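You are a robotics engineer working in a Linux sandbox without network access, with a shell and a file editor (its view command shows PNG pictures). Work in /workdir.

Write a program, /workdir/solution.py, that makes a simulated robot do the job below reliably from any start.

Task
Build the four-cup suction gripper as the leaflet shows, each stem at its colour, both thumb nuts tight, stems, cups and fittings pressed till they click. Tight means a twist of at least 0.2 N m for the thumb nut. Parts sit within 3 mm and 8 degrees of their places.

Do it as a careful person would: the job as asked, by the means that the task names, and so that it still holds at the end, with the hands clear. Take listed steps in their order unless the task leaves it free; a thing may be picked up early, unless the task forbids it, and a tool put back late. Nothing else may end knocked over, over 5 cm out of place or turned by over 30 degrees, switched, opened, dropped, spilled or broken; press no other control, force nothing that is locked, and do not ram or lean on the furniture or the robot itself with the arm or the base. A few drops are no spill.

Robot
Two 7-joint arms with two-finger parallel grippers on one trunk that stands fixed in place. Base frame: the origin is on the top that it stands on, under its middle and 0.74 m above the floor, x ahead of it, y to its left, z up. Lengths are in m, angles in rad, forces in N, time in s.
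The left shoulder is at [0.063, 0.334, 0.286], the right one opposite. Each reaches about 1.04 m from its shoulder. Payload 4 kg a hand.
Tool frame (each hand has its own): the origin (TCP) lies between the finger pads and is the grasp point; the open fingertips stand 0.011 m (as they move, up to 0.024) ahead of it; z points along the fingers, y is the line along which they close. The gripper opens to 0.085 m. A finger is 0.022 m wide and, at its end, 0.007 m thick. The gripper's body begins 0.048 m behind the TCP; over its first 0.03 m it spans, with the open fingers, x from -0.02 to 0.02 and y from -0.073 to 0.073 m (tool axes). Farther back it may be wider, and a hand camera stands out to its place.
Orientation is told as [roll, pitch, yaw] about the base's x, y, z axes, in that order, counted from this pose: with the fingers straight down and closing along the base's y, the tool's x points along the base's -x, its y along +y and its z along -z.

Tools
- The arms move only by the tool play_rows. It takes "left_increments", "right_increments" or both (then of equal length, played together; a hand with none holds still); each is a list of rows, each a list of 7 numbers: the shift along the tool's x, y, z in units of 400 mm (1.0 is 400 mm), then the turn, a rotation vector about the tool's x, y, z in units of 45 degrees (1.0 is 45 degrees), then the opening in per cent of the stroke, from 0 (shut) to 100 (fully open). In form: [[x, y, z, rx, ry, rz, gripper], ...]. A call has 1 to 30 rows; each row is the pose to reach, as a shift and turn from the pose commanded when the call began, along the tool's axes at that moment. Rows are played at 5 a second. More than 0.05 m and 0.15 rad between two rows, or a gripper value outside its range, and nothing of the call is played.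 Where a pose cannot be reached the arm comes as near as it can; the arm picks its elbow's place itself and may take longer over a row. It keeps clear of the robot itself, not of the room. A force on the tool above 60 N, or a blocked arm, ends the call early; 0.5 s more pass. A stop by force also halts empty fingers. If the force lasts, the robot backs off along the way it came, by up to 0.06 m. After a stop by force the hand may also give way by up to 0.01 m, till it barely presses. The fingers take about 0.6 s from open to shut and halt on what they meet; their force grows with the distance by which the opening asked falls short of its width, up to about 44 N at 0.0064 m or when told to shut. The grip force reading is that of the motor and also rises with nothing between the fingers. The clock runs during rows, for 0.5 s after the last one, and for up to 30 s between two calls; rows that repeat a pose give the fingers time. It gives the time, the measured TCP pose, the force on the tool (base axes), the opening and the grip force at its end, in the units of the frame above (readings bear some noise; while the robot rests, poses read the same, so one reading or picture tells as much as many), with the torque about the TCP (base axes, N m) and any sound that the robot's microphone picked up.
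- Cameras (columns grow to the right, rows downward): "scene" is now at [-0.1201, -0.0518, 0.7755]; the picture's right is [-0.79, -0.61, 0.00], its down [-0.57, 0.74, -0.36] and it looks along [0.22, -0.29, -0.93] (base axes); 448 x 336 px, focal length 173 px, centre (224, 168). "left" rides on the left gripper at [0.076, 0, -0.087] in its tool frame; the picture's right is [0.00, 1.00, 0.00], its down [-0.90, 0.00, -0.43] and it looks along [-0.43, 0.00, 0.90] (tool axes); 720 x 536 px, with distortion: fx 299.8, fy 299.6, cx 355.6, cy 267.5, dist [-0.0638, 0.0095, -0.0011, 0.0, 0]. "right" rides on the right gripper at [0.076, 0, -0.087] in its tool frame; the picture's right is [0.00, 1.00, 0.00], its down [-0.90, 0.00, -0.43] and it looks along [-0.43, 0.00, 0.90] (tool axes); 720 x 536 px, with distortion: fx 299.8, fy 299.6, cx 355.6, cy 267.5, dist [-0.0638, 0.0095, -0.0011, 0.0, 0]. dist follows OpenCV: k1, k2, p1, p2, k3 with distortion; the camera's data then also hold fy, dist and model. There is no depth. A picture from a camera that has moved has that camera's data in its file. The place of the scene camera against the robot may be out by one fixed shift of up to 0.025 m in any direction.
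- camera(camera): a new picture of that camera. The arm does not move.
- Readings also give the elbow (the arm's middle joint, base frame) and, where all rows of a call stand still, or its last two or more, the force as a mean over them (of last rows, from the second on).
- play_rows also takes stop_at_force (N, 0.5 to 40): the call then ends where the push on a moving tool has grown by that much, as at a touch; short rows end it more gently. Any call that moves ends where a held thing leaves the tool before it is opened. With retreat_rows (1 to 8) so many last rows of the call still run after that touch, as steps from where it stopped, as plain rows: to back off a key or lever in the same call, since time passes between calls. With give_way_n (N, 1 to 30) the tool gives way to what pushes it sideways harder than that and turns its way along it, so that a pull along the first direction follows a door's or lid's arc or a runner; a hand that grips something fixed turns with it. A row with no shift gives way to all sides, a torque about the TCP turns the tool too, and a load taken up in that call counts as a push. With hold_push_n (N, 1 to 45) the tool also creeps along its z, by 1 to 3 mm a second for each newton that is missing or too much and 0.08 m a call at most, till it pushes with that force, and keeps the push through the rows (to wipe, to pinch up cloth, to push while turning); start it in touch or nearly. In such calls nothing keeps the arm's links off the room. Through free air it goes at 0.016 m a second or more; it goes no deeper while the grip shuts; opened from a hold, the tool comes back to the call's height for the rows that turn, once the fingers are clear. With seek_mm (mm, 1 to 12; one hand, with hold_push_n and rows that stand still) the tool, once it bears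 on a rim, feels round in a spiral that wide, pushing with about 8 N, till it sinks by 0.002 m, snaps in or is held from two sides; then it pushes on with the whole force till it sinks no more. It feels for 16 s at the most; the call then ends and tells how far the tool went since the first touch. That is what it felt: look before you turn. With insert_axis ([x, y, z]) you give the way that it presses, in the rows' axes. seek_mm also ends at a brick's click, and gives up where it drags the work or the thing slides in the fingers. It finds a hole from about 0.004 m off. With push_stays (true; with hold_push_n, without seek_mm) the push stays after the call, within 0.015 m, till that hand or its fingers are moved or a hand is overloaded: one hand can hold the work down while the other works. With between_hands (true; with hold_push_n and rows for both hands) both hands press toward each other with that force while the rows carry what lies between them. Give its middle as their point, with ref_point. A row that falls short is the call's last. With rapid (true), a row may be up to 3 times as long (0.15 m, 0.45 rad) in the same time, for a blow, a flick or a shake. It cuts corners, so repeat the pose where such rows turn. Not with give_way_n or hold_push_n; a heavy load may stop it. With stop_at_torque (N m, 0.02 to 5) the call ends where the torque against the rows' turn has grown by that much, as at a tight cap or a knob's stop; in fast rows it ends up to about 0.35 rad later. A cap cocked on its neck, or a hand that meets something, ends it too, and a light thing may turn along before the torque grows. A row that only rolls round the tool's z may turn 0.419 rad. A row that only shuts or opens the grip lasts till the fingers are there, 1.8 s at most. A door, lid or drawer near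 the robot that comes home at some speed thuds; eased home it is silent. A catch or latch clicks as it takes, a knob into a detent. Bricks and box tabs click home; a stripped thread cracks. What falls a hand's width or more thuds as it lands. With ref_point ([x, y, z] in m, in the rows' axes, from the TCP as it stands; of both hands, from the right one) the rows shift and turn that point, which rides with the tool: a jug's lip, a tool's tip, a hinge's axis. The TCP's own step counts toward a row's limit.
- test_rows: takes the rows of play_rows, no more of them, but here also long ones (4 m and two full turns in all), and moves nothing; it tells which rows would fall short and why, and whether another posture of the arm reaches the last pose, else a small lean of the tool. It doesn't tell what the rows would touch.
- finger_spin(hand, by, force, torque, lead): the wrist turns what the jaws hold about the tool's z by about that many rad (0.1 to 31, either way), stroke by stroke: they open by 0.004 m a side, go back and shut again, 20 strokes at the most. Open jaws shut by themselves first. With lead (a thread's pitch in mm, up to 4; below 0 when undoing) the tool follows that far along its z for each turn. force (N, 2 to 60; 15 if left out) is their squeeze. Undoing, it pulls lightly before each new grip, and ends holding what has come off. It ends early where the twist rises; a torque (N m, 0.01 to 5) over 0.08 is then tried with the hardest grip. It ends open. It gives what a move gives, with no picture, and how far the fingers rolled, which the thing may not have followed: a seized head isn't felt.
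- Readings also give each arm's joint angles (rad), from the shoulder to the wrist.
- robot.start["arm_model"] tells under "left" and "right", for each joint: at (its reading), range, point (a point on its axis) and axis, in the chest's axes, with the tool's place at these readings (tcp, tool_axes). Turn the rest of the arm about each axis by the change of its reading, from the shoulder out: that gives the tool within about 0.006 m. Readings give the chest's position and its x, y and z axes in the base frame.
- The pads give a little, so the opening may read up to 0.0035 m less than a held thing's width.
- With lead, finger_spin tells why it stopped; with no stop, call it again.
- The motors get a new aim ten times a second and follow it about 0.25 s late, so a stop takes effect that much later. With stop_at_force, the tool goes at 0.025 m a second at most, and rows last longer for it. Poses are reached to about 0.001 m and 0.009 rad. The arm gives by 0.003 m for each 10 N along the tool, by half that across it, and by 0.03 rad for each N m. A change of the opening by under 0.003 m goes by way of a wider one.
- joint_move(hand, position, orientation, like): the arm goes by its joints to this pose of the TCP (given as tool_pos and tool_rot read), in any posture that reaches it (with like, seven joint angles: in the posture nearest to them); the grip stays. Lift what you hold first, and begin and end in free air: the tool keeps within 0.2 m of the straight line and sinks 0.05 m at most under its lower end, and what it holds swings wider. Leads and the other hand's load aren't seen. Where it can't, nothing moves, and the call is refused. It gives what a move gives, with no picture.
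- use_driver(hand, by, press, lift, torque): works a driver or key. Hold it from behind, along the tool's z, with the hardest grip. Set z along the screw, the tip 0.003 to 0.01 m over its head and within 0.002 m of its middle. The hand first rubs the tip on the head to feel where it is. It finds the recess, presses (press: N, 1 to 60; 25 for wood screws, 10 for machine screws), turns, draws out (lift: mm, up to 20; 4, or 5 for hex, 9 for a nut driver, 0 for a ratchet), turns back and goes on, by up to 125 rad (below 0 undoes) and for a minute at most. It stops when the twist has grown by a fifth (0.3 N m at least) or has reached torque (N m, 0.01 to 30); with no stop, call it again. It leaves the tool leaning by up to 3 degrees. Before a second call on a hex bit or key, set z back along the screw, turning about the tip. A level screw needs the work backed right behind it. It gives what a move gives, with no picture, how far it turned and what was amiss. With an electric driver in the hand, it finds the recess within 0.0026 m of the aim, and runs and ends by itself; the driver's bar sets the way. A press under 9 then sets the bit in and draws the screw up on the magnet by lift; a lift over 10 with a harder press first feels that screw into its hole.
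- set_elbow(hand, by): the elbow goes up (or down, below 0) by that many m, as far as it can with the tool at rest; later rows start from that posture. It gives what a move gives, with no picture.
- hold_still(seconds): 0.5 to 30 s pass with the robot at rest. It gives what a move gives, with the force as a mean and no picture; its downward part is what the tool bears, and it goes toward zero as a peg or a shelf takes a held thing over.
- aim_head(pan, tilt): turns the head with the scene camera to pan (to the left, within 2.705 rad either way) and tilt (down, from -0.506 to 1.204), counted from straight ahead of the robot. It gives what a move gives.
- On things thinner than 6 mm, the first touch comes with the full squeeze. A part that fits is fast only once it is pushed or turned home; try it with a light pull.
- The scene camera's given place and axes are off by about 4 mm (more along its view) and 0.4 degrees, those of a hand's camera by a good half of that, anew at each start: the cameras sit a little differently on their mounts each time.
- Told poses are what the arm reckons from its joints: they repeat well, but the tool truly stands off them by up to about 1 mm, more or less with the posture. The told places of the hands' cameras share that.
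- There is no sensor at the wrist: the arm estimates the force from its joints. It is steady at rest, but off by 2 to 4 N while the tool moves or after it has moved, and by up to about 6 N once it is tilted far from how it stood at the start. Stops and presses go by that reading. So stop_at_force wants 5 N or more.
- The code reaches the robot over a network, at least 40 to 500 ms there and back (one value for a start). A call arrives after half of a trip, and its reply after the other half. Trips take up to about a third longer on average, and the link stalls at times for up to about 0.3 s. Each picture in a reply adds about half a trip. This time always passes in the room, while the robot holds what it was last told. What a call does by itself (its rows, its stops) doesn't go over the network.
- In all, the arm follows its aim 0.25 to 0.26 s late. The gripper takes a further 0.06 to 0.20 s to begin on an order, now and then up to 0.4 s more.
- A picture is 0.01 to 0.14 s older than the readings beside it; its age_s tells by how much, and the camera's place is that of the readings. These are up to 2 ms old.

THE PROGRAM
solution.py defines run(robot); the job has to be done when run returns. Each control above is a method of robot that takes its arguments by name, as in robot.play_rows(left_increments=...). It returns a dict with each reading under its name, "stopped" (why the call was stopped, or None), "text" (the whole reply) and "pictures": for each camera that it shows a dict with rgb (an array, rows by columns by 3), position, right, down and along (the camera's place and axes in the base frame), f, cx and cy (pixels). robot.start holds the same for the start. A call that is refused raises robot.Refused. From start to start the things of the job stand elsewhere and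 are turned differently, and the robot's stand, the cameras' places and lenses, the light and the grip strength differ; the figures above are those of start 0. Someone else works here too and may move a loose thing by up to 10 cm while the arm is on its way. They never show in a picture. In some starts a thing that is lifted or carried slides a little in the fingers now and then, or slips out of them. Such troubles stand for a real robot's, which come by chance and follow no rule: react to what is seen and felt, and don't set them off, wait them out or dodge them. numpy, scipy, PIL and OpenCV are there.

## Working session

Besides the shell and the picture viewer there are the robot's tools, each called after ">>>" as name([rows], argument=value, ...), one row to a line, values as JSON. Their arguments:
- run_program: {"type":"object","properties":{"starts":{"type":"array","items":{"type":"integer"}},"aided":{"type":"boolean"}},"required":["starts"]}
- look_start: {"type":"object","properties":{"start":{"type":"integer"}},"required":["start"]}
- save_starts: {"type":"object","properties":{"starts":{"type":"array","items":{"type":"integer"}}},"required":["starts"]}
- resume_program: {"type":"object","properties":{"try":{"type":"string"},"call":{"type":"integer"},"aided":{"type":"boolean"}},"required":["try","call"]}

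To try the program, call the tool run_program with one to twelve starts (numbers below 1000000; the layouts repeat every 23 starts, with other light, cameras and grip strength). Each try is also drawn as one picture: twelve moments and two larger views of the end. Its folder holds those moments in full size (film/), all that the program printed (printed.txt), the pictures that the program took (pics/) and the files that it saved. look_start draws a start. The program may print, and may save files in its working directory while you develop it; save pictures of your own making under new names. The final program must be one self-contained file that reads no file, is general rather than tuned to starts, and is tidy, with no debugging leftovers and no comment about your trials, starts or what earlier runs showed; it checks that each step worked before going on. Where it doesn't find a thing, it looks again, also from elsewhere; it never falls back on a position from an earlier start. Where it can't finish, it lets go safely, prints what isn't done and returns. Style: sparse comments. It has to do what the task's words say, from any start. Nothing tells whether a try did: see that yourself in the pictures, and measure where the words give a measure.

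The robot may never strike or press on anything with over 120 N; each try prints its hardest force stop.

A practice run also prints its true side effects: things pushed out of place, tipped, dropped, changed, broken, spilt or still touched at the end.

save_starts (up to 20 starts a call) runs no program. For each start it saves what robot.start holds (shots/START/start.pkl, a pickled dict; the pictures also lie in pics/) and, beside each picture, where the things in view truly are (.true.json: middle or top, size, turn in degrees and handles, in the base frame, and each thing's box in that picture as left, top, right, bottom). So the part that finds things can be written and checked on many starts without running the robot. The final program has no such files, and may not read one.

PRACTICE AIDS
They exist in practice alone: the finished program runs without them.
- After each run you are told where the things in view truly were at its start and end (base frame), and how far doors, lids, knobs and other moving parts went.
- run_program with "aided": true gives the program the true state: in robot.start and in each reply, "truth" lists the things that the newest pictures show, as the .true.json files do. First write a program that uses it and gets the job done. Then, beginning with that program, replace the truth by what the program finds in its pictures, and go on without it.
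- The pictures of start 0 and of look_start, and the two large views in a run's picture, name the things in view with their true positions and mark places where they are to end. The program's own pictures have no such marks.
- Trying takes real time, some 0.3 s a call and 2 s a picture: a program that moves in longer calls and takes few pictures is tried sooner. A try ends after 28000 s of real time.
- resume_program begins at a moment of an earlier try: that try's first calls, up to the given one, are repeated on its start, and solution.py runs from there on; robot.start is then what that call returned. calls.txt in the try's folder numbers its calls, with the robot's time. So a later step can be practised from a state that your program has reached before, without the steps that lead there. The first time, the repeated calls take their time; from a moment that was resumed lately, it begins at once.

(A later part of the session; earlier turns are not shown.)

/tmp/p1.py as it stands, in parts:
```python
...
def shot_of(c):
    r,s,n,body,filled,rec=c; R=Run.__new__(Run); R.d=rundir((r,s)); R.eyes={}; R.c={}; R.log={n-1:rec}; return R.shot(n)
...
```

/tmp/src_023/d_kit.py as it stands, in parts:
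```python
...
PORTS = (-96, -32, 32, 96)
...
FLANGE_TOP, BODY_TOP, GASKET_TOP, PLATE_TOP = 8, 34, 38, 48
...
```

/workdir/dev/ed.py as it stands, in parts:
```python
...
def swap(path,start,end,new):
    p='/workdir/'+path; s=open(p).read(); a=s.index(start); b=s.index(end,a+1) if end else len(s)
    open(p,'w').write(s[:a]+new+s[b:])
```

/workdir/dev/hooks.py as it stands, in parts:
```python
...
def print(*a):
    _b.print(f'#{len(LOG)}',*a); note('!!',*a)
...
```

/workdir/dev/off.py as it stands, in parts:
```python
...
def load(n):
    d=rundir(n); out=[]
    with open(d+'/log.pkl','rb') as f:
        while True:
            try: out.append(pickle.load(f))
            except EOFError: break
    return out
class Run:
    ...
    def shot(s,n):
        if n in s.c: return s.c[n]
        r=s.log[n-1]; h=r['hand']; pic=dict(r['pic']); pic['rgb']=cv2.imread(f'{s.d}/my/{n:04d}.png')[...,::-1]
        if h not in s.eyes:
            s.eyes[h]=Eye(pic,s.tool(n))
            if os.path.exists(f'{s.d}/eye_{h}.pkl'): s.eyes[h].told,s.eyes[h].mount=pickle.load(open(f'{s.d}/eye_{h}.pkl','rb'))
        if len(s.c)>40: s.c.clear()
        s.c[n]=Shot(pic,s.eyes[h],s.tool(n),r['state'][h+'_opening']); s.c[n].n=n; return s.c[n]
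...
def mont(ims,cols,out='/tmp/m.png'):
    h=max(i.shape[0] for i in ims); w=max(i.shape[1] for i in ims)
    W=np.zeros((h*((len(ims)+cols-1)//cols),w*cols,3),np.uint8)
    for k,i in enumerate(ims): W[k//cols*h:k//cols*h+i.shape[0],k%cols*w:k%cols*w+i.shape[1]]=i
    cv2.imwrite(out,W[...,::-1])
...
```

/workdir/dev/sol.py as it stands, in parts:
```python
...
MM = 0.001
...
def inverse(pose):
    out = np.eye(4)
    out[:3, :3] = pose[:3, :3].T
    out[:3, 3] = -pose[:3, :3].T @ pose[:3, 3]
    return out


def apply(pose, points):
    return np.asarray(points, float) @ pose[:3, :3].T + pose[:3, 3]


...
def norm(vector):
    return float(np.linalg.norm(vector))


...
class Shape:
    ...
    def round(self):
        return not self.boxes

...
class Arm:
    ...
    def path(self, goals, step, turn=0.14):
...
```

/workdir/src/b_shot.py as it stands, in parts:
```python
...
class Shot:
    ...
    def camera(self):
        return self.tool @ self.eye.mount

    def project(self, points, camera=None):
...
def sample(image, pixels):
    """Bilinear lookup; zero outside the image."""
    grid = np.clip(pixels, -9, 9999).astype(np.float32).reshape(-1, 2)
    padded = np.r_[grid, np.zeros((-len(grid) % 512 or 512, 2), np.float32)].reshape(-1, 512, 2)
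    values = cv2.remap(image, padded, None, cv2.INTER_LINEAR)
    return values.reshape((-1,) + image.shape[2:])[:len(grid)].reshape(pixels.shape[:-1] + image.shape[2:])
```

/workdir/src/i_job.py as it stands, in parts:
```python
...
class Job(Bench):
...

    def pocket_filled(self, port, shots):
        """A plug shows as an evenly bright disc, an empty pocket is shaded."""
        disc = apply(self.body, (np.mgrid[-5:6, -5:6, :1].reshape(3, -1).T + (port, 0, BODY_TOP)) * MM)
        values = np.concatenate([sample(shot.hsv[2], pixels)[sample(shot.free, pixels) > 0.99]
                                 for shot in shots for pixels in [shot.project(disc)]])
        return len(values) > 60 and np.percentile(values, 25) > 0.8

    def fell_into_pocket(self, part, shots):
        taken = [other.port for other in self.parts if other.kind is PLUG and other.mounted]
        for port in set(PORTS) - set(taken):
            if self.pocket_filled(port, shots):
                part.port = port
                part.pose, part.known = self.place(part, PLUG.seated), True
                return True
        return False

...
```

```bash
cd /workdir; cat src/b_shot.py; cat dev/pockets.py /tmp/p1.py; cat dev/off.py
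```

```text
# ---------------------------------------------------------------- pictures

# hue and its leeway in degrees, least saturation
COLOURS = {"red": (0, 9, 0.45), "orange": (16, 10, 0.45), "brass": (45, 16, 0.28), "yellow": (48, 9, 0.55),
           "green": (139, 13, 0.4), "teal": (164, 11, 0.42), "blue": (222, 9, 0.55), "purple": (270, 22, 0.28),
           "slate": (208, 12, 0.25), "vivid": (0, 180, 0.45)}
# most saturation, and the brightness that does not and that does count
GREYS = {"pale": (0.21, (0.3, 0.5)), "dark": (0.3, (0.65, 0.5))}
FAINT_EDGE, CLEAR_EDGE = 0.02, 0.07


class Shot:
    """A hand camera's picture together with the tool pose that it was taken from."""

    def __init__(self, picture, eye, tool, opening):
        self.eye, self.tool, self.opening = eye, tool, opening
        self.rgb = np.asarray(picture["rgb"])[..., :3].astype(np.float32)
        self.focal = np.array([picture["f"], picture.get("fy", picture["f"])])
        self.centre = np.array([picture["cx"], picture["cy"]]) - 0.5
        self.dist = np.array(picture.get("dist", np.zeros(5)), float)
        self.size = np.array(self.rgb.shape[1::-1])
        self.smooth = cv2.GaussianBlur(self.rgb, (0, 0), 0.8)
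        level = 25 + cv2.GaussianBlur(self.rgb.mean(2), (0, 0), 12)[..., None]
        self.slope = [cv2.Sobel(self.smooth, -1, dx, 1 - dx, scale=1 / 8) / level for dx in (1, 0)]
        self.free = self.beside_fingers()

    def beside_fingers(self):
        free = np.ones(self.rgb.shape[:2], np.float32)
        half, tip = self.opening / 2, finger_reach(self.opening)
        pad = [(x, half + y, tip + z) for x in (-0.012, 0.012)
               for y, z in ((-0.0005, 0.001), (0.009, 0.001), (0.015, -0.015), (0.016, -0.04), (0, -0.04))]
        link = [(x, half + y, tip + z) for x in (-0.014, 0.016)
                for y, z in ((0.003, -0.040), (0.031, -0.044), (0.08, -0.065), (0.0, -0.07))]
        for corners, side in itertools.product((pad, link), (1, -1)):
            pixels = self.project(np.array(corners) * (1, side, 1), self.eye.mount)
            cv2.fillConvexPoly(free, cv2.convexHull(pixels.round().astype(np.int32)), 0)
        palm = int(self.project((0.0, 0.0, -0.045), self.eye.mount)[1])
        free[:4] = free[palm:] = free[:, :4] = free[:, -4:] = 0
        return free

    @cached_property
    def hsv(self):
        """Hue, saturation and value, taking the pale table top as white."""
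        hue, saturation, value = cv2.split(cv2.cvtColor(self.smooth / self.eye.tint, cv2.COLOR_RGB2HSV))
        bright = np.percentile(value, 95)
        pale = (saturation < 0.28) & (value > 0.6 * bright)
        return hue, saturation, value / float(np.median(value[pale]) if pale.sum() > 500 else bright + 1e-3)

    @cached_property
    def blobs(self):
        """Patches that are brighter than all that is round them; long strips and lettering do not count."""
        value, disc = self.hsv[2], cv2.getStructuringElement(cv2.MORPH_ELLIPSE, (7, 7))
        plain, ground = cv2.morphologyEx(value, cv2.MORPH_CLOSE, disc), 0
        for end in 40 * np.exp(1j * np.pi * np.arange(16) / 16):
            x, y = round(end.real), round(end.imag)
            line = cv2.line(np.zeros((81, 81), np.uint8), (40 - x, 40 - y), (40 + x, 40 + y), 1)
            ground = np.maximum(ground, cv2.morphologyEx(plain, cv2.MORPH_OPEN, line | line[::-1, ::-1]))
        return ramp(cv2.morphologyEx(value, cv2.MORPH_OPEN, disc) / (ground + 0.02), 1.0, 1.08)

    def coloured(self, colour):
        hue, saturation, value = self.hsv
        if colour == "white":
            return self.coloured("pale") * self.blobs
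        if colour in GREYS:
            most, brightness = GREYS[colour]
            return ramp(saturation, most + 0.05, most - 0.05) * ramp(value, *brightness)
        middle, leeway, least = COLOURS[colour]
        return (ramp(abs((hue - middle + 180) % 360 - 180), leeway + 4, leeway - 2)
                * ramp(saturation, least - 0.08, least + 0.04) * ramp(value, 0.1, 0.2))

    def edge_field(self, blur):
        """Thinned edges as vectors of twice their angle, spread by blur pixels."""
        x, y = self.slope
        xx, yy, xy = (x * x).sum(2), (y * y).sum(2), (x * y).sum(2)
        strength = np.sqrt(xx + yy)
        crisp = (strength > 0.8 * cv2.dilate(strength, None)) & (strength > 1.15 * cv2.GaussianBlur(strength, (0, 0), 2))
        weight = ramp(strength, FAINT_EDGE, CLEAR_EDGE) * crisp * self.free
        vectors = np.dstack([xx - yy, 2 * xy]) * (weight / (xx + yy + 1e-9))[..., None]
        return cv2.GaussianBlur(vectors, (0, 0), blur) * 1.3 * blur

    @property
    def camera(self):
        return self.tool @ self.eye.mount

    def project(self, points, camera=None):
        local = apply(inverse(self.camera if camera is None else camera), points)
        depth = np.maximum(local[..., 2], 1e-3)
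        x, y = local[..., 0] / depth, local[..., 1] / depth
        k1, k2, p1, p2, k3 = self.dist
        r2 = np.minimum(x * x + y * y, 4.0)
        radial = 1 + r2 * (k1 + r2 * (k2 + r2 * k3))
        u = x * radial + 2 * p1 * x * y + p2 * (r2 + 2 * x * x)
        v = y * radial + p1 * (r2 + 2 * y * y) + 2 * p2 * x * y
        return np.stack([u, v], -1) * self.focal + self.centre

    def rays(self, pixels):
        seen = (np.asarray(pixels, float).reshape(-1, 1, 2) - self.centre) / self.focal
        plane = cv2.undistortPointsIter(seen, np.eye(3), self.dist, None, None, (1, 20, 0))[:, 0]
        return np.c_[plane, np.ones(len(plane))] @ self.camera[:3, :3].T

    def on_level(self, pixels, z):
        rays, origin = self.rays(pixels), self.camera[:3, 3]
        return origin + rays * ((z - origin[2]) / np.minimum(rays[:, 2:], -1e-3))


class Eye:
    """Where a hand camera sits on its tool, as told and as calibrated, and the tint that the table has for it."""

    def __init__(self, picture, tool):
        self.told = inverse(tool) @ camera_pose(picture)
        self.mount = self.told.copy()
        pixels = np.asarray(picture["rgb"])[..., :3].reshape(-1, 3).astype(np.float32)
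        self.tint = np.median(pixels[pixels.sum(1) >= np.percentile(pixels.sum(1), 70)], 0) + 1


def finger_reach(opening):
    """How far the fingertips stand ahead of the TCP."""
    return np.sqrt(0.0572 ** 2 - (opening / 2 - 0.0053) ** 2) - 0.033


def camera_pose(picture):
    pose = frame(picture["position"])
    axes = np.column_stack([picture[key] for key in ("right", "down", "along")])
    pose[:3, :3] = Rotation.from_matrix(axes).as_matrix()
    return pose


def sample(image, pixels):
    """Bilinear lookup; zero outside the image."""
    grid = np.clip(pixels, -9, 9999).astype(np.float32).reshape(-1, 2)
    padded = np.r_[grid, np.zeros((-len(grid) % 512 or 512, 2), np.float32)].reshape(-1, 512, 2)
    values = cv2.remap(image, padded, None, cv2.INTER_LINEAR)
    return values.reshape((-1,) + image.shape[2:])[:len(grid)].reshape(pixels.shape[:-1] + image.shape[2:])

# collects (run,start,call,body,filled ports) for pictures that show the open body
import sys; sys.path.insert(0,'/workdir/dev')
from off import *
out=[]
for d in sorted(glob.glob('/workdir/runs/02[2356789]_*')):
    r=int(d.split('/')[-1][:3]); s=int(d.split('start')[1]); R=Run((r,s)); W=worlds(R)
    for n in R.cams():
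        w=[w for w in W if w['n']<=n]; 
        if len(w)<2: continue
        w=w[-1]; T=R.log[n-1].get('truth',[]); b=[t for t in T if t['name']=='gripper body']
        if not b or R.log[n-1]['state']['right_opening']<.08 or any(t['name']=='gasket' and abs(t['centre'][1]+.31)<.1 for t in T) or any(p[0]=='gasket' and p[5] for p in w['parts']): continue
        if norm((R.tool(n)-w['body'])[:2,3])>.17 or norm(b[0]['centre'][:2]-w['body'][:2,3])>.004: continue
        filled={u for u in PORTS if any(t['name']=='filter plug' and norm(apply(w['body'],(u*MM,0,.027))-t['centre'])<.005 for t in T) or any(p[0]=='filter plug' and p[5] and p[4]==u for p in w['parts'])}
        rec=dict(R.log[n-1]); rec.pop('truth'); out.append((r,s,n,w['body'],filled,rec))
pickle.dump(out,open('/tmp/pockets.pkl','wb')); print(len(out))
import sys; sys.path.insert(0,'/workdir/dev')
from off import *
C=pickle.load(open('/tmp/pockets.pkl','rb'))
def shot_of(c):
    r,s,n,body,filled,rec=c; R=Run.__new__(Run); R.d=rundir((r,s)); R.eyes={}; R.c={}; R.log={n-1:rec}; return R.shot(n)
def crop(c,u):
    q=shot_of(c); x,y=q.project(apply(c[3],(u*MM,0,.034))).astype(int); im=cv2.getRectSubPix(q.rgb.astype(np.uint8),(50,50),(float(x),float(y)))
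    return cv2.putText(cv2.resize(im,None,fx=2.2,fy=2.2,interpolation=cv2.INTER_CUBIC),f'{c[1]}#{c[2]}',(1,10),0,.35,(255,0,0))
if __name__=='__main__':
  rng=np.random.default_rng(0); ims=[]
  for want in (True,False):
    L=[(c,u) for c in C for u in PORTS if (u in c[4])==want and abs(c[5]['state']['right_tool_pos'][1]-c[3][1,3]-u*MM)<.07]
    ims+=[crop(*L[k]) for k in rng.choice(len(L),24,replace=False)]
  mont(ims,12)
import sys, pickle, glob, os
sys.path.insert(0,'/workdir/dev')
from sol import *
np.set_printoptions(precision=4, suppress=True, linewidth=170)
def rundir(n): return glob.glob(f'/workdir/runs/{n[0]:03d}_start{n[1]}' if isinstance(n,tuple) else f'/workdir/runs/{int(n):03d}_*')[0]
def load(n):
    d=rundir(n); out=[]
    with open(d+'/log.pkl','rb') as f:
        while True:
            try: out.append(pickle.load(f))
            except EOFError: break
    return out
class Run:
    def __init__(s,n): s.d=rundir(n); s.log=load(n); s.eyes={}; s.c={}
    def tool(s,n):
        r=s.log[n-1]; h=r['hand']; st=r.get('state',r); a=st[h+'_tool_rot']
        return tool_at(st[h+'_tool_pos'],a[2],a[1],a[0])
    def shot(s,n):
        if n in s.c: return s.c[n]
        r=s.log[n-1]; h=r['hand']; pic=dict(r['pic']); pic['rgb']=cv2.imread(f'{s.d}/my/{n:04d}.png')[...,::-1]
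        if h not in s.eyes:
            s.eyes[h]=Eye(pic,s.tool(n))
            if os.path.exists(f'{s.d}/eye_{h}.pkl'): s.eyes[h].told,s.eyes[h].mount=pickle.load(open(f'{s.d}/eye_{h}.pkl','rb'))
        if len(s.c)>40: s.c.clear()
        s.c[n]=Shot(pic,s.eyes[h],s.tool(n),r['state'][h+'_opening']); s.c[n].n=n; return s.c[n]
    def cams(s,h='right'): return [r['n'] for r in s.log if r['name']=='camera' and r['hand']==h]
def draw(sights,zoom=3,box=None,pad=12,mask=False,size=None,label=None):
    sh=sights[0].shot if not isinstance(sights,Shot) else sights
    if isinstance(sights,Shot): sights=[]
    px=[s.pixels[s.visible()] for s in sights]
    if box is None:
        a=np.concatenate(px) if px else np.zeros((0,2))
        box=(0,0,720,536) if len(a)==0 else (max(0,int(a[:,0].min())-pad),max(0,int(a[:,1].min())-pad),min(720,int(a[:,0].max())+pad),min(536,int(a[:,1].max())+pad))
    if size: zoom=min(size[0]/(box[2]-box[0]),size[1]/(box[3]-box[1]))
    im=sh.rgb.copy()
    if mask: im[...,2]+=60*(1-sh.free)
    im=cv2.resize(np.clip(im[box[1]:box[3],box[0]:box[2]],0,255).astype(np.uint8),None,fx=zoom,fy=zoom,interpolation=cv2.INTER_CUBIC)
    for p in px:
        for u,v in p: cv2.circle(im,(int(((u-box[0]+.5)*zoom-.5)*8),int(((v-box[1]+.5)*zoom-.5)*8)),8,(255,0,255),-1,cv2.LINE_AA,3)
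    cv2.putText(im,label or str(getattr(sh,'n','')),(2,12),0,0.45,(255,255,0),1)
    return im
def mont(ims,cols,out='/tmp/m.png'):
    h=max(i.shape[0] for i in ims); w=max(i.shape[1] for i in ims)
    W=np.zeros((h*((len(ims)+cols-1)//cols),w*cols,3),np.uint8)
    for k,i in enumerate(ims): W[k//cols*h:k//cols*h+i.shape[0],k%cols*w:k%cols*w+i.shape[1]]=i
    cv2.imwrite(out,W[...,::-1])
class FShape(Shape):
    def ring(self, radius, z, x=0.0):
        angle = np.linspace(0, 2 * np.pi, 30, endpoint=False); cos, sin = np.cos(angle), np.sin(angle)
        return self.edge(np.c_[x + radius * cos, radius * sin, z + 0 * cos], np.c_[-sin, cos, 0 * cos])
    def turned(self, profile, x=0.0):
        profile = np.array(profile, float); self.profiles.append((x * MM, profile * MM))
        for a, b in zip(profile, profile[1:]):
            if a[1]!=b[1]: self.cones += [(x * MM, *((a + (b - a) * (k + 0.5) / 5) * MM), (b[0] - a[0]) / (b[1] - a[1])) for k in range(5)]
        return self
def ortho(q,P,z,hx,hy,s=3,grid=True):
    u,v=np.meshgrid(np.arange(-hx,hx,1/s),np.arange(-hy,hy,1/s))
    pts=apply(P,np.stack([u,v,z+0*u],-1)*MM); px=q.project(pts).astype(np.float32)
    im=cv2.remap(q.rgb,px,None,cv2.INTER_LINEAR).astype(np.uint8)
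    for x in range(-hx,hx,10):
        for y in range(-hy,hy,10):
            if grid: cv2.circle(im,((x+hx)*s,(y+hy)*s),2 if x%50==0 and y%50==0 else 1,(255,0,255) if x%50==0 or y%50==0 else (0,0,0),-1)
    return im
def tp(t): return flat(t['centre'][0], t['centre'][1], t['foot_top_z'][0], t['yaw'] * DEG)
KINDS={k.name:k for k in (PLUG,GASKET,PLATE,NUT,CUP,*FITTINGS)}
def worlds(R):
    out=[]
    with open(R.d+'/world.pkl','rb') as f:
        while True:
            try: out.append(pickle.load(f))
            except EOFError: return out
def bench(w):
    st=pickle.load(open('/workdir/shots/8/start.pkl','rb')); j=Job(type('R',(),{'start':st})); j.body=w['body']; j.boards=list(zip((SHEET_BOARD,RACK_BOARD),w['boards']))
    j.parts=[Part(KINDS[n],p,known=k,standing=s,port=u,mounted=m) for n,p,k,s,u,m in w['parts']]
    j.load=None if w['load'] is None else j.parts[w['load']]; j.hold=w['hold'] and Hold(*w['hold']); return j
def truths(R,ns,name):
    return [np.array(t['centre']) for n in ns for t in R.log[n-1].get('truth',[]) if t['name']==name.replace(' stem',' cup stem')]
```

```bash
cd /workdir; cat src/d_kit.py; cat > /tmp/p2.py <<'E'
import sys; sys.path.insert(0,'/tmp')
from p1 import *
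out=[]
g=np.mgrid[-15:15.1:.25,-15:15.1:.25].transpose(2,1,0)
for c in C:
    q=shot_of(c)
    for u in PORTS:
        pts=apply(c[3],np.dstack([g[...,0]+u,g[...,1],0*g[...,0]+BODY_TOP])*MM); px=q.project(pts)
        fr=sample(q.free,px)
        if fr[20:-20,20:-20].mean()<.99: continue
        d=q.camera[:3,3]-pts[60,60]
        out.append(dict(id=c[:3],u=u,full=u in c[4],im=sample(q.rgb.mean(2),px),dist=norm(d),el=np.degrees(np.arcsin(d[2]/norm(d))),d=inverse(c[3])[:3,:3]@d))
pickle.dump(out,open('/tmp/pk2.pkl','wb')); print(len(out),sum(o['full'] for o in out))
rng=np.random.default_rng(1); ims=[]
for want in (True,False):
    L=[o for o in out if o['full']==want]
    for k in rng.choice(len(L),30,replace=False):
        o=L[k]; im=np.dstack([o['im']]*3).clip(0,255).astype(np.uint8).copy()
        ims.append(cv2.putText(im,f"{o['id'][1]}#{o['id'][2]} {o['dist']*100:.0f} {o['el']:.0f}",(1,10),0,.35,(255,0,0)))
mont(ims,10)
E
python3 /tmp/p2.py
```

```text
# ---------------------------------------------------------------- the kit (mm; x runs from AIR IN to EXHAUST)

PORTS = (-96, -32, 32, 96)
STUDS = (-64, 64)
AIR_IN, EXHAUST = -128, 128
FLANGE_TOP, BODY_TOP, GASKET_TOP, PLATE_TOP = 8, 34, 38, 48
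STUD_STEP, THREAD_TOP, STUD_TOP, BARB_TOP = 49, 54, 61, 92.5
BODY_WIDTH, POCKET_DEPTH = 54, 14
BOARD_TOP, RACK_TOP = 8, 20
SPIGOT, CUP_HEIGHT, THREAD_PITCH = 9, 34, 1
MARK_Y = -18


def body_shape():
    shape = Shape().box(284, BODY_WIDTH, 0, BODY_TOP, "pale").box(283, 103, 0, FLANGE_TOP, "", spacing=8.2)
    for x in PORTS:
        shape.ring(10, BODY_TOP, x)
    for x in (AIR_IN, EXHAUST):
        shape.ring(5.25, BODY_TOP, x)
    for x in STUDS:
        shape.turned([(3, BODY_TOP), (3, STUD_TOP - 1)], x=x).ring(3, STUD_TOP - 1, x)
    return shape


def board_shape(racks, pegs=()):
    shape = Shape().box(260, 240, 0, BOARD_TOP, "slate", spacing=8.2)
    for length, width, x, y in racks:
        shape.box(length, width, BOARD_TOP, RACK_TOP, "pale", x, y, spacing=8.2)
    for x in pegs:
        shape.box(5, 5, BOARD_TOP, RACK_TOP, "", x, 8, spacing=8.2)
    return shape


def sheet_shape(thickness, port_radius, colour):
    shape = Shape().box(228, 52, 0, thickness, colour)
    for x in (0, *PORTS):
        shape.ring(port_radius, thickness, x)
    for x in STUDS:
        shape.ring(3.4, thickness, x)
    return shape


def plate_shape():
    shape = sheet_shape(10, 5.1, "dark")
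    for x in PORTS:
        shape.box(25.3, 12.3, 9, 10.2, "vivid", x, MARK_Y, spacing=2.3)
    return shape


def round_shape(sections, rings):
    shape = Shape()
    for colour, profile in sections:
        shape.turned(profile, colour)
    for radius, z in rings:
        shape.ring(radius, z)
    return shape


@dataclass(frozen=True, eq=False)
class Kind:
    name: str
    shape: Shape
    width: float    # where the fingers hold it
    tips: float     # height of the fingertips over its foot
    stands: float   # height of its foot in the kit,
    entry: float    # where it meets the rim of its place,
    lowered: float  # where the hand has brought it in far enough,
    seated: float   # and in the finished gripper
    soft: bool = False
    steady: float = 0.0  # the lean in degrees from which it surely rights itself
    sure: float = 0.38   # the merit that nothing else in a picture reaches


def fitting(name, sections, rings, width, tips, surface):
    spigot = ("brass", [(4, 0), (4.8, 0.9), (4.8, SPIGOT + 0.4)])
    seated = surface - SPIGOT + 0.7
    return Kind(name, round_shape([spigot] + sections, [(4.8, 0.7)] + rings), width, tips,
                RACK_TOP - SPIGOT, surface, seated + 1.5, seated)


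BODY = body_shape()
COLUMN = Shape().turned([(52, 198), (52, 200)])
SHEET_BOARD = board_shape([(10, 142, x, 47) for x in (-80, 80)])
RACK_BOARD = board_shape([(180, 24, 0, -65), (220, 24, 0, 80)], pegs=(-90, -30, 30, 90))
PLUG = Kind("filter plug", round_shape(
    [("white", [(8, 0), (8.9, 0.8), (8.9, 13.2), (8, 14)])], [(8.9, 0.7), (8.9, 13.3)]),
    18, 6.5, BOARD_TOP, BODY_TOP, BODY_TOP - 5.5, BODY_TOP - POCKET_DEPTH, steady=30, sure=0.52)
GASKET = Kind("gasket", sheet_shape(4, 5.95, "orange"), 52, -3, RACK_TOP, STUD_TOP, BODY_TOP + 4.5, BODY_TOP,
              soft=True, sure=0.55)
PLATE = Kind("port plate", plate_shape(), 52, 0.5, RACK_TOP, STUD_TOP, GASKET_TOP + 1.5, GASKET_TOP + 0.4, sure=0.5)
NUT = Kind("thumb nut", round_shape(
    [("brass", [(6.4, 0), (6.4, 4), (12.1, 4), (12.1, 15)])], [(3.3, 0), (6.4, 0), (12.1, 4.2), (12.1, 14.9), (3.5, 15)]),
    25, 4, BOARD_TOP, STUD_TOP, THREAD_TOP + 0.5, PLATE_TOP, steady=18)
COUPLER = fitting(
    "hose coupler",
    [("brass", [(8.6, 9), (8.6, 16)]), ("pale", [(8, 15.6), (8, 37.5)]), ("orange", [(7.5, 37.1), (7.5, 39.5)])],
    [(8, 16), (7.5, 39.5), (4, 39.5)], 16, 26, BODY_TOP)
SENSOR = fitting(
    "vacuum sensor", [("purple", [(10.3, 9), (10.3, 32.5)]), ("pale", [(3.8, 32.1), (3.8, 34.6)])],
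    [(10.3, 9.2), (10.3, 32.5), (3.8, 34.6)], 21, 16, PLATE_TOP)
SILENCER = fitting(
    "brass silencer", [("brass", [(8.6, 9), (8.6, 15), (7.8, 15), (6.2, 42.2)])], [(6.2, 42.2)], 14.5, 26, BODY_TOP)
STEMS = {colour: fitting(
    f"{colour} stem", [(colour, [(7.9, 9), (7.9, 44.4)]), ("brass", [(3.4, 44), (3.4, 52)])],
    [(7.9, 9.3), (7.9, 44.4), (3.4, 52)], 16, 31, PLATE_TOP) for colour in ("red", "yellow", "green", "blue")}
CUP = Kind("bellows cup", round_shape(
    [("teal", [(8.2, 0), (8.2, 11), (13.3, 16), (10, 20), (14.3, 24), (11, 27.5), (17, CUP_HEIGHT)])],
    [(8.2, 0), (13.3, 16), (14.3, 24), (17, CUP_HEIGHT)]),
    34, 12, BOARD_TOP, BARB_TOP, BARB_TOP - 4, BARB_TOP - 8, soft=True, steady=8)
FITTINGS = (COUPLER, SENSOR, SILENCER, *STEMS.values())
1103 338
```

View /tmp/m.png

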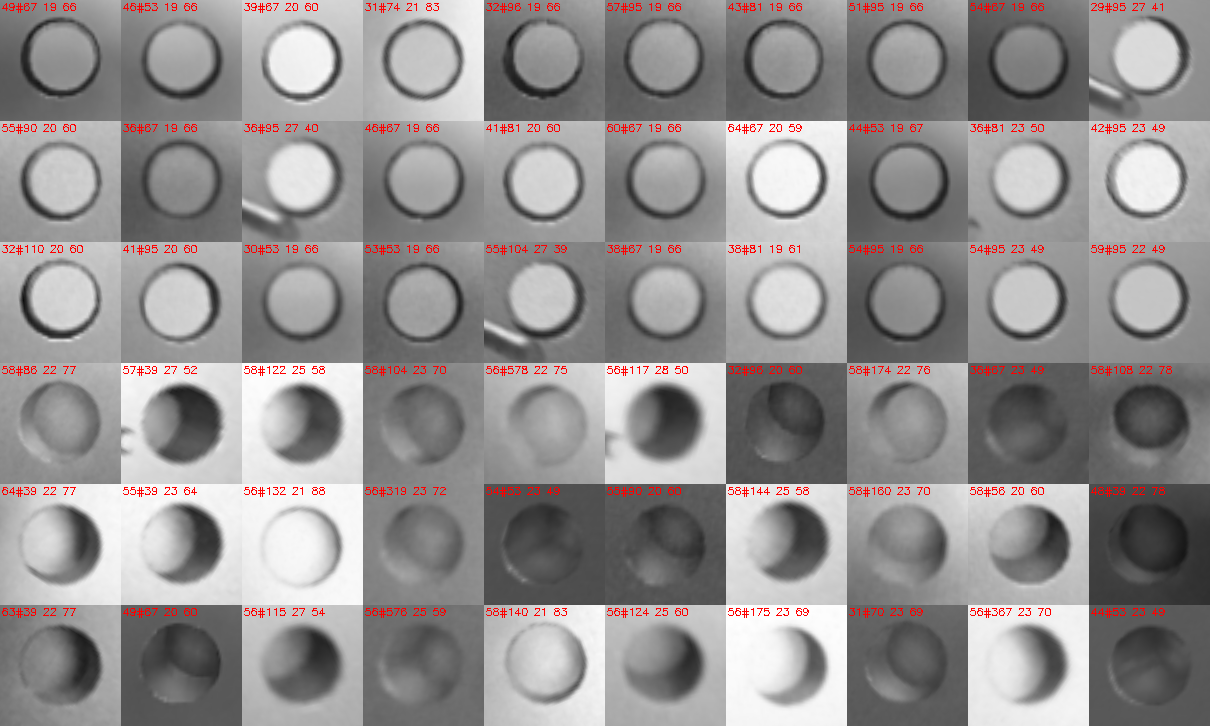

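```bash
cd /workdir; cat > /tmp/p3.py <<'E'
import sys; sys.path.insert(0,'/workdir/dev')
from off import *
O=pickle.load(open('/tmp/pk2.pkl','rb'))
r=np.arange(0,14.1,.5)[:,None]; a=np.exp(1j*np.linspace(0,2*np.pi,24,endpoint=False)); z=r*a
px=np.stack([z.real,z.imag],-1)*4+60
for o in O:
    v=sample(o['im'].astype(np.float32),px)
    disc=v[:15]; gap=v[16:23].min(0); inner=v[11:15].max(0); outer=v[24:27].mean(0)
    o['f']=np.array([np.median(1-gap/inner),np.percentile(1-gap/inner,25),np.percentile(disc[6:],5)/np.percentile(disc[6:],95),np.percentile(disc[6:],10)/np.median(outer),
      1-np.median(gap)/np.percentile(disc[6:],10), 1-np.percentile(gap,70)/np.percentile(disc[6:],10),np.median(1-gap/np.minimum(inner,outer))])
for lo,hi in ((0,45),(45,58),(58,72),(72,80),(80,91)):
  print('el',lo,hi)
  for want in (1,0):
    F=np.array([o['f'] for o in O if o['full']==want and lo<=o['el']<hi])
    if len(F): print(' ',want,len(F)); print(np.percentile(F,[0,2,10] if want else [90,98,100],axis=0).round(2))
k=4
L=sorted([o for o in O if o['full']],key=lambda o:o['f'][k])[:20]+sorted([o for o in O if not o['full']],key=lambda o:-o['f'][k])[:20]
mont([cv2.putText(np.dstack([o['im']]*3).clip(0,255).astype(np.uint8).copy(),f"{o['id'][1]}#{o['id'][2]} {o['el']:.0f} {o['f'][k]:.2f}",(1,10),0,.35,(255,0,0)) for o in L],10)
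E
python3 /tmp/p3.py
```

```text
el 0 45
  1 33
[[0.46 0.33 0.48 1.2  0.43 0.26 0.15]
 [0.46 0.34 0.58 1.25 0.44 0.28 0.15]
 [0.53 0.36 0.65 1.35 0.51 0.35 0.23]]
  0 51
[[ 0.2   0.13  0.7   0.69  0.05 -0.02  0.19]
 [ 0.25  0.15  0.74  0.71  0.16 -0.    0.25]
 [ 0.27  0.17  0.8   0.73  0.18  0.05  0.27]]
el 45 58
  1 67
[[0.39 0.31 0.61 0.95 0.36 0.31 0.19]
 [0.4  0.32 0.69 1.15 0.39 0.33 0.21]
 [0.48 0.35 0.82 1.2  0.46 0.35 0.32]]
  0 197
[[ 0.12  0.06  0.69  0.75 -0.08 -0.2   0.1 ]
 [ 0.15  0.08  0.75  0.77 -0.03 -0.14  0.13]
 [ 0.18  0.1   0.78  0.8  -0.   -0.12  0.17]]
el 58 72
  1 237
[[0.4  0.32 0.58 0.86 0.39 0.26 0.26]
 [0.46 0.34 0.77 1.06 0.45 0.33 0.3 ]
 [0.52 0.39 0.81 1.12 0.49 0.37 0.38]]
  0 322
[[ 0.18  0.09  0.66  0.79 -0.01 -0.15  0.1 ]
 [ 0.2   0.11  0.76  0.83  0.02 -0.07  0.14]
 [ 0.23  0.13  0.78  0.85  0.05 -0.02  0.15]]
el 72 80
  0 146
[[0.22 0.13 0.8  0.85 0.1  0.01 0.19]
 [0.26 0.15 0.83 0.88 0.12 0.06 0.23]
 [0.28 0.16 0.84 0.88 0.17 0.09 0.25]]
el 80 91
  1 1
[[0.55 0.52 0.97 0.94 0.54 0.51 0.53]
 [0.55 0.52 0.97 0.94 0.54 0.51 0.53]
 [0.55 0.52 0.97 0.94 0.54 0.51 0.53]]
  0 49
[[0.24 0.16 0.86 0.91 0.16 0.08 0.24]
 [0.27 0.17 0.87 0.92 0.18 0.12 0.26]
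 [0.27 0.18 0.89 0.93 0.18 0.14 0.27]]
```

```bash
cd /workdir; cat dev/ed.py; cat dev/hooks.py; cat dev/bench.py; PYTHONPATH=dev python3 - <<'E'
from ed import *
swap('src/i_job.py','    def pocket_filled(','    def fell_into_pocket(','''    def pocket_filled(self, port, shots):
        """A plug shows as a disc with a dark gap all round it."""
        spokes = np.arange(3, 11.1, 0.5)[:, None] * np.exp(1j * np.pi * np.arange(24) / 12)
        points = apply(self.body, np.dstack([port + spokes.real, spokes.imag, np.full(spokes.shape, BODY_TOP)]) * MM)
        greys = [sample(shot.rgb.mean(2), shot.project(points)) for shot in shots
                 if sample(shot.free, shot.project(points)).mean() > 0.97]
        return bool(greys) and np.median([np.median(grey[10:].min(0)) / np.percentile(grey[:9] + 1, 10) for grey in greys]) < 0.73

''')
E
sed -n '/def pocket_filled/,/def drop_plug/p' src/i_job.py
```

```text
def ed(path,*pairs):
    p='/workdir/'+path; s=open(p).read()
    for a,b in zip(pairs[::2],pairs[1::2]):
        assert s.count(a)==1,(path,s.count(a),a[:70]); s=s.replace(a,b)
    open(p,'w').write(s)
def swap(path,start,end,new):
    p='/workdir/'+path; s=open(p).read(); a=s.index(start); b=s.index(end,a+1) if end else len(s)
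    open(p,'w').write(s[:a]+new+s[b:])
VERBOSE[0]=False
import builtins as _b, traceback as _tb, time as _time
def print(*a):
    _b.print(f'#{len(LOG)}',*a); note('!!',*a)
def _p(P): return f"{(P[:3,3]*1000).round(1).tolist()} tilt {tilt_of(P)/DEG:.0f} ax {P[:3,2].round(2).tolist()} yaw {yaw_of(P)/DEG:.1f}"
_M=[]
_fit0,_merit0,_find0,_plan0=fit,merit_of,find,plan_grasp
def fit(*a,**k):
    v,s=_fit0(*a,**k); _M.append(f"fit {s:.2f} {(v*1000).round(1).tolist()}"); return v,s
def merit_of(*a,**k):
    m=_merit0(*a,**k); _M[-1]=f"merit {m:.2f}"; return m
def find(shape,*a,**k):
    n=len(_M); t=_time.process_time(); o=_find0(shape,*a,**k); del _M[n:]
    note('find',next((q.name for q in (PLUG,NUT,CUP,GASKET,PLATE,*FITTINGS) if q.shape is shape),'body' if shape is BODY else 'board'),f'{_time.process_time()-t:.0f}s',[(round(float(m),2),(p[:3,3]*1000).round().astype(int).tolist(),round(tilt_of(p)/DEG)) for m,p in o[:5]]); return o
def plan_grasp(*a):
    t,w=_plan0(*a); note('grasp',_p(t),w); return t,w
def _hook(cls,name,tell,before=None):
    f=getattr(cls,name)
    def g(s,*a,**k):
        n=len(_M); r='EXC'
        if before: note(name,before(s,*a))
        try: r=f(s,*a,**k); return r
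        finally:
            try:
                if tell: note(name,tell(s,r,*a),'|',' ; '.join(_M[n:][-7:]))
            except Exception as e: note(name,'hook failed',e)
            del _M[n:]
    setattr(cls,name,g)
def _dump(s):
    _pk.dump((s.arm.eye.told,s.arm.eye.mount),open('eye_right.pkl','wb'))
    with open('world.pkl','ab') as f: _pk.dump(dict(n=len(LOG),body=s.body,home=s.body_home,boards=[p for _,p in s.boards],sounds=list(s.link.sounds),colours=getattr(s,'colours',None),hold=s.hold and (s.hold.pose,s.hold.width),load=s.load and s.parts.index(s.load),parts=[(p.kind.name,p.pose,p.known,p.standing,p.port,p.mounted) for p in s.parts]),f)
    return ''
_hook(Job,'calibrate',lambda s,r:_dump(s))
_hook(Job,'install',None,lambda s,k,port,f:f'======== {k.name} {port}'+_dump(s))
_hook(Job,'confirm',lambda s,r,p,q:_p(p.pose))
_hook(Job,'measure_hold',lambda s,r,*a:_p(s.hold.pose),lambda s,*a:_p(s.hold.pose)+_dump(s))
_hook(Job,'follow_body',lambda s,r,*a:f'{r} {_p(s.body)}')
_hook(Job,'find_body',lambda s,r,*a:_p(s.body))
_hook(Job,'check_seated',lambda s,r,*a:r)
_hook(Job,'spot',None,lambda s,*a:_dump(s))
_hook(Job,'settle',lambda s,r,p,*a:f'{_p(p.pose)} standing {p.standing}')
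_hook(Job,'pocket_filled',lambda s,r,u,q:f'{u} {r}')
_run0=run
def run(robot):
    try: _run0(robot)
    except Exception: print(_tb.format_exc())
# finder benchmark on recorded searches: bench.py [filter] 
import sys,time,os; os.environ['OMP_NUM_THREADS']=os.environ['OPENBLAS_NUM_THREADS']='1'; sys.path.insert(0,'/workdir/dev')
from off import *
from multiprocessing import Pool
cv2.setNumThreads(1)
def cases():
    if os.path.exists('/tmp/cases.pkl'): return pickle.load(open('/tmp/cases.pkl','rb'))
    out=[]
    for d in sorted(glob.glob('/workdir/runs/*')):
        r=int(d.split('/')[-1][:3]); s=int(d.split('start')[1])
        if r<20 or not os.path.exists(d+'/world.pkl'): continue
        R=Run((r,s)); seen={}
        for w in worlds(R):
            if not w['n'] or R.log[w['n']-1]['name']!='camera' or w['load'] is not None or not any(not p[2] for p in w['parts']): continue
            name=[p[0] for p in w['parts'] if not p[2]][0]; ns=[n for n in R.cams() if n<=w['n']][-3:]
            known=[apply(p[1],KINDS[name].shape.middle) for p in w['parts'] if p[2] and p[0]==name]
            T=[t for n in ns for t in R.log[n-1].get('truth',[]) if t['name']==name.replace(' stem',' cup stem') and all(norm(t['centre']-k)>.008 for k in known)]
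            if not any('truth' in R.log[n-1] for n in ns): continue
            t=T[0] if T else None; far=norm((t['centre']-R.tool(ns[1])[:3,3])[:2]) if t else 9
            key=(name,tuple(np.round(t['centre'],2)) if t else None,far<.13); seen[key]=seen.get(key,0)+1
            if seen[key]>1 or (name=='green stem' and len(seen)>9): continue
            out.append((r,s,name,ns,t,far,w,[R.log[n-1] for n in ns]))
    pickle.dump(out,open('/tmp/cases.pkl','wb')); return out
def shots_of(c):
    r,s,name,ns,t,far,w,recs=c; R=Run.__new__(Run); R.d=rundir((r,s)); R.eyes={}; R.c={}; R.log={n-1:x for n,x in zip(ns,recs)}
    return [R.shot(n) for n in ns]
def one(c):
    r,s,name,ns,t,far,w,recs=c; shots=shots_of(c); j=bench(w); part=[p for p in j.parts if not p.known][0]; sh=part.kind.shape; t0=time.process_time()
    f=find(sh,shots,shots[1].tool[:2,3],.3,j.relief(part),j.things(part)); dt=time.process_time()-t0
    hit=[(m,p) for m,p in f if t and norm(apply(p,sh.middle)-t['centre'])<.02]; false=max([m for m,p in f if not t or norm(apply(p,sh.middle)-t['centre'])>=.02],default=0)
    line=f"{r}/{s}#{ns[-1]} {name.split()[-1][:4]} far{min(far,.99)*100:.0f} false{false:.2f}"; ok=None
    if t:
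        line+=f" t{t.get('tilt',0)}"; ok=False
        if hit:
            m,p=hit[0]; e=norm(apply(p,sh.middle)-t['centre'])*1000; a=abs(tilt_of(p)/DEG-t.get('tilt',0)); a=min(a,180-a) if part.kind is PLUG else a
            ok=bool(e<2.6 and a<12); line+=f" m{m:.2f} e{e:.0f} a{a:.0f}"
        line+='' if ok else ' BAD' if far<.13 else ' bad'
    return line,ok,far,dt
if __name__=='__main__':
    C=[c for c in cases() if len(sys.argv)<2 or any(a in f'{c[0]}/{c[1]} {c[2]}' for a in sys.argv[1:])]
    with Pool(2) as p: res=p.map(one,C,1)
    for k in range(0,len(res),3): print(' | '.join(x[0].ljust(54) for x in res[k:k+3]))
    print('near',sum(x[1] is True for x in res if x[2]<.13),'/',sum(x[2]<.13 for x in res),'far',sum(x[1] is True for x in res if x[2]>=.13),'/',sum(x[1] is not None for x in res if x[2]>=.13),'t',np.mean([x[3] for x in res]))
    def pocket_filled(self, port, shots):
        """A plug shows as a disc with a dark gap all round it."""
        spokes = np.arange(3, 11.1, 0.5)[:, None] * np.exp(1j * np.pi * np.arange(24) / 12)
        points = apply(self.body, np.dstack([port + spokes.real, spokes.imag, np.full(spokes.shape, BODY_TOP)]) * MM)
        greys = [sample(shot.rgb.mean(2), shot.project(points)) for shot in shots
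                 if sample(shot.free, shot.project(points)).mean() > 0.97]
        return bool(greys) and np.median([np.median(grey[10:].min(0)) / np.percentile(grey[:9] + 1, 10) for grey in greys]) < 0.73

    def fell_into_pocket(self, part, shots):
        taken = [other.port for other in self.parts if other.kind is PLUG and other.mounted]
        for port in set(PORTS) - set(taken):
            if self.pocket_filled(port, shots):
                part.port = port
                part.pose, part.known = self.place(part, PLUG.seated), True
                return True
        return False

    def drop_plug(self, part):
```

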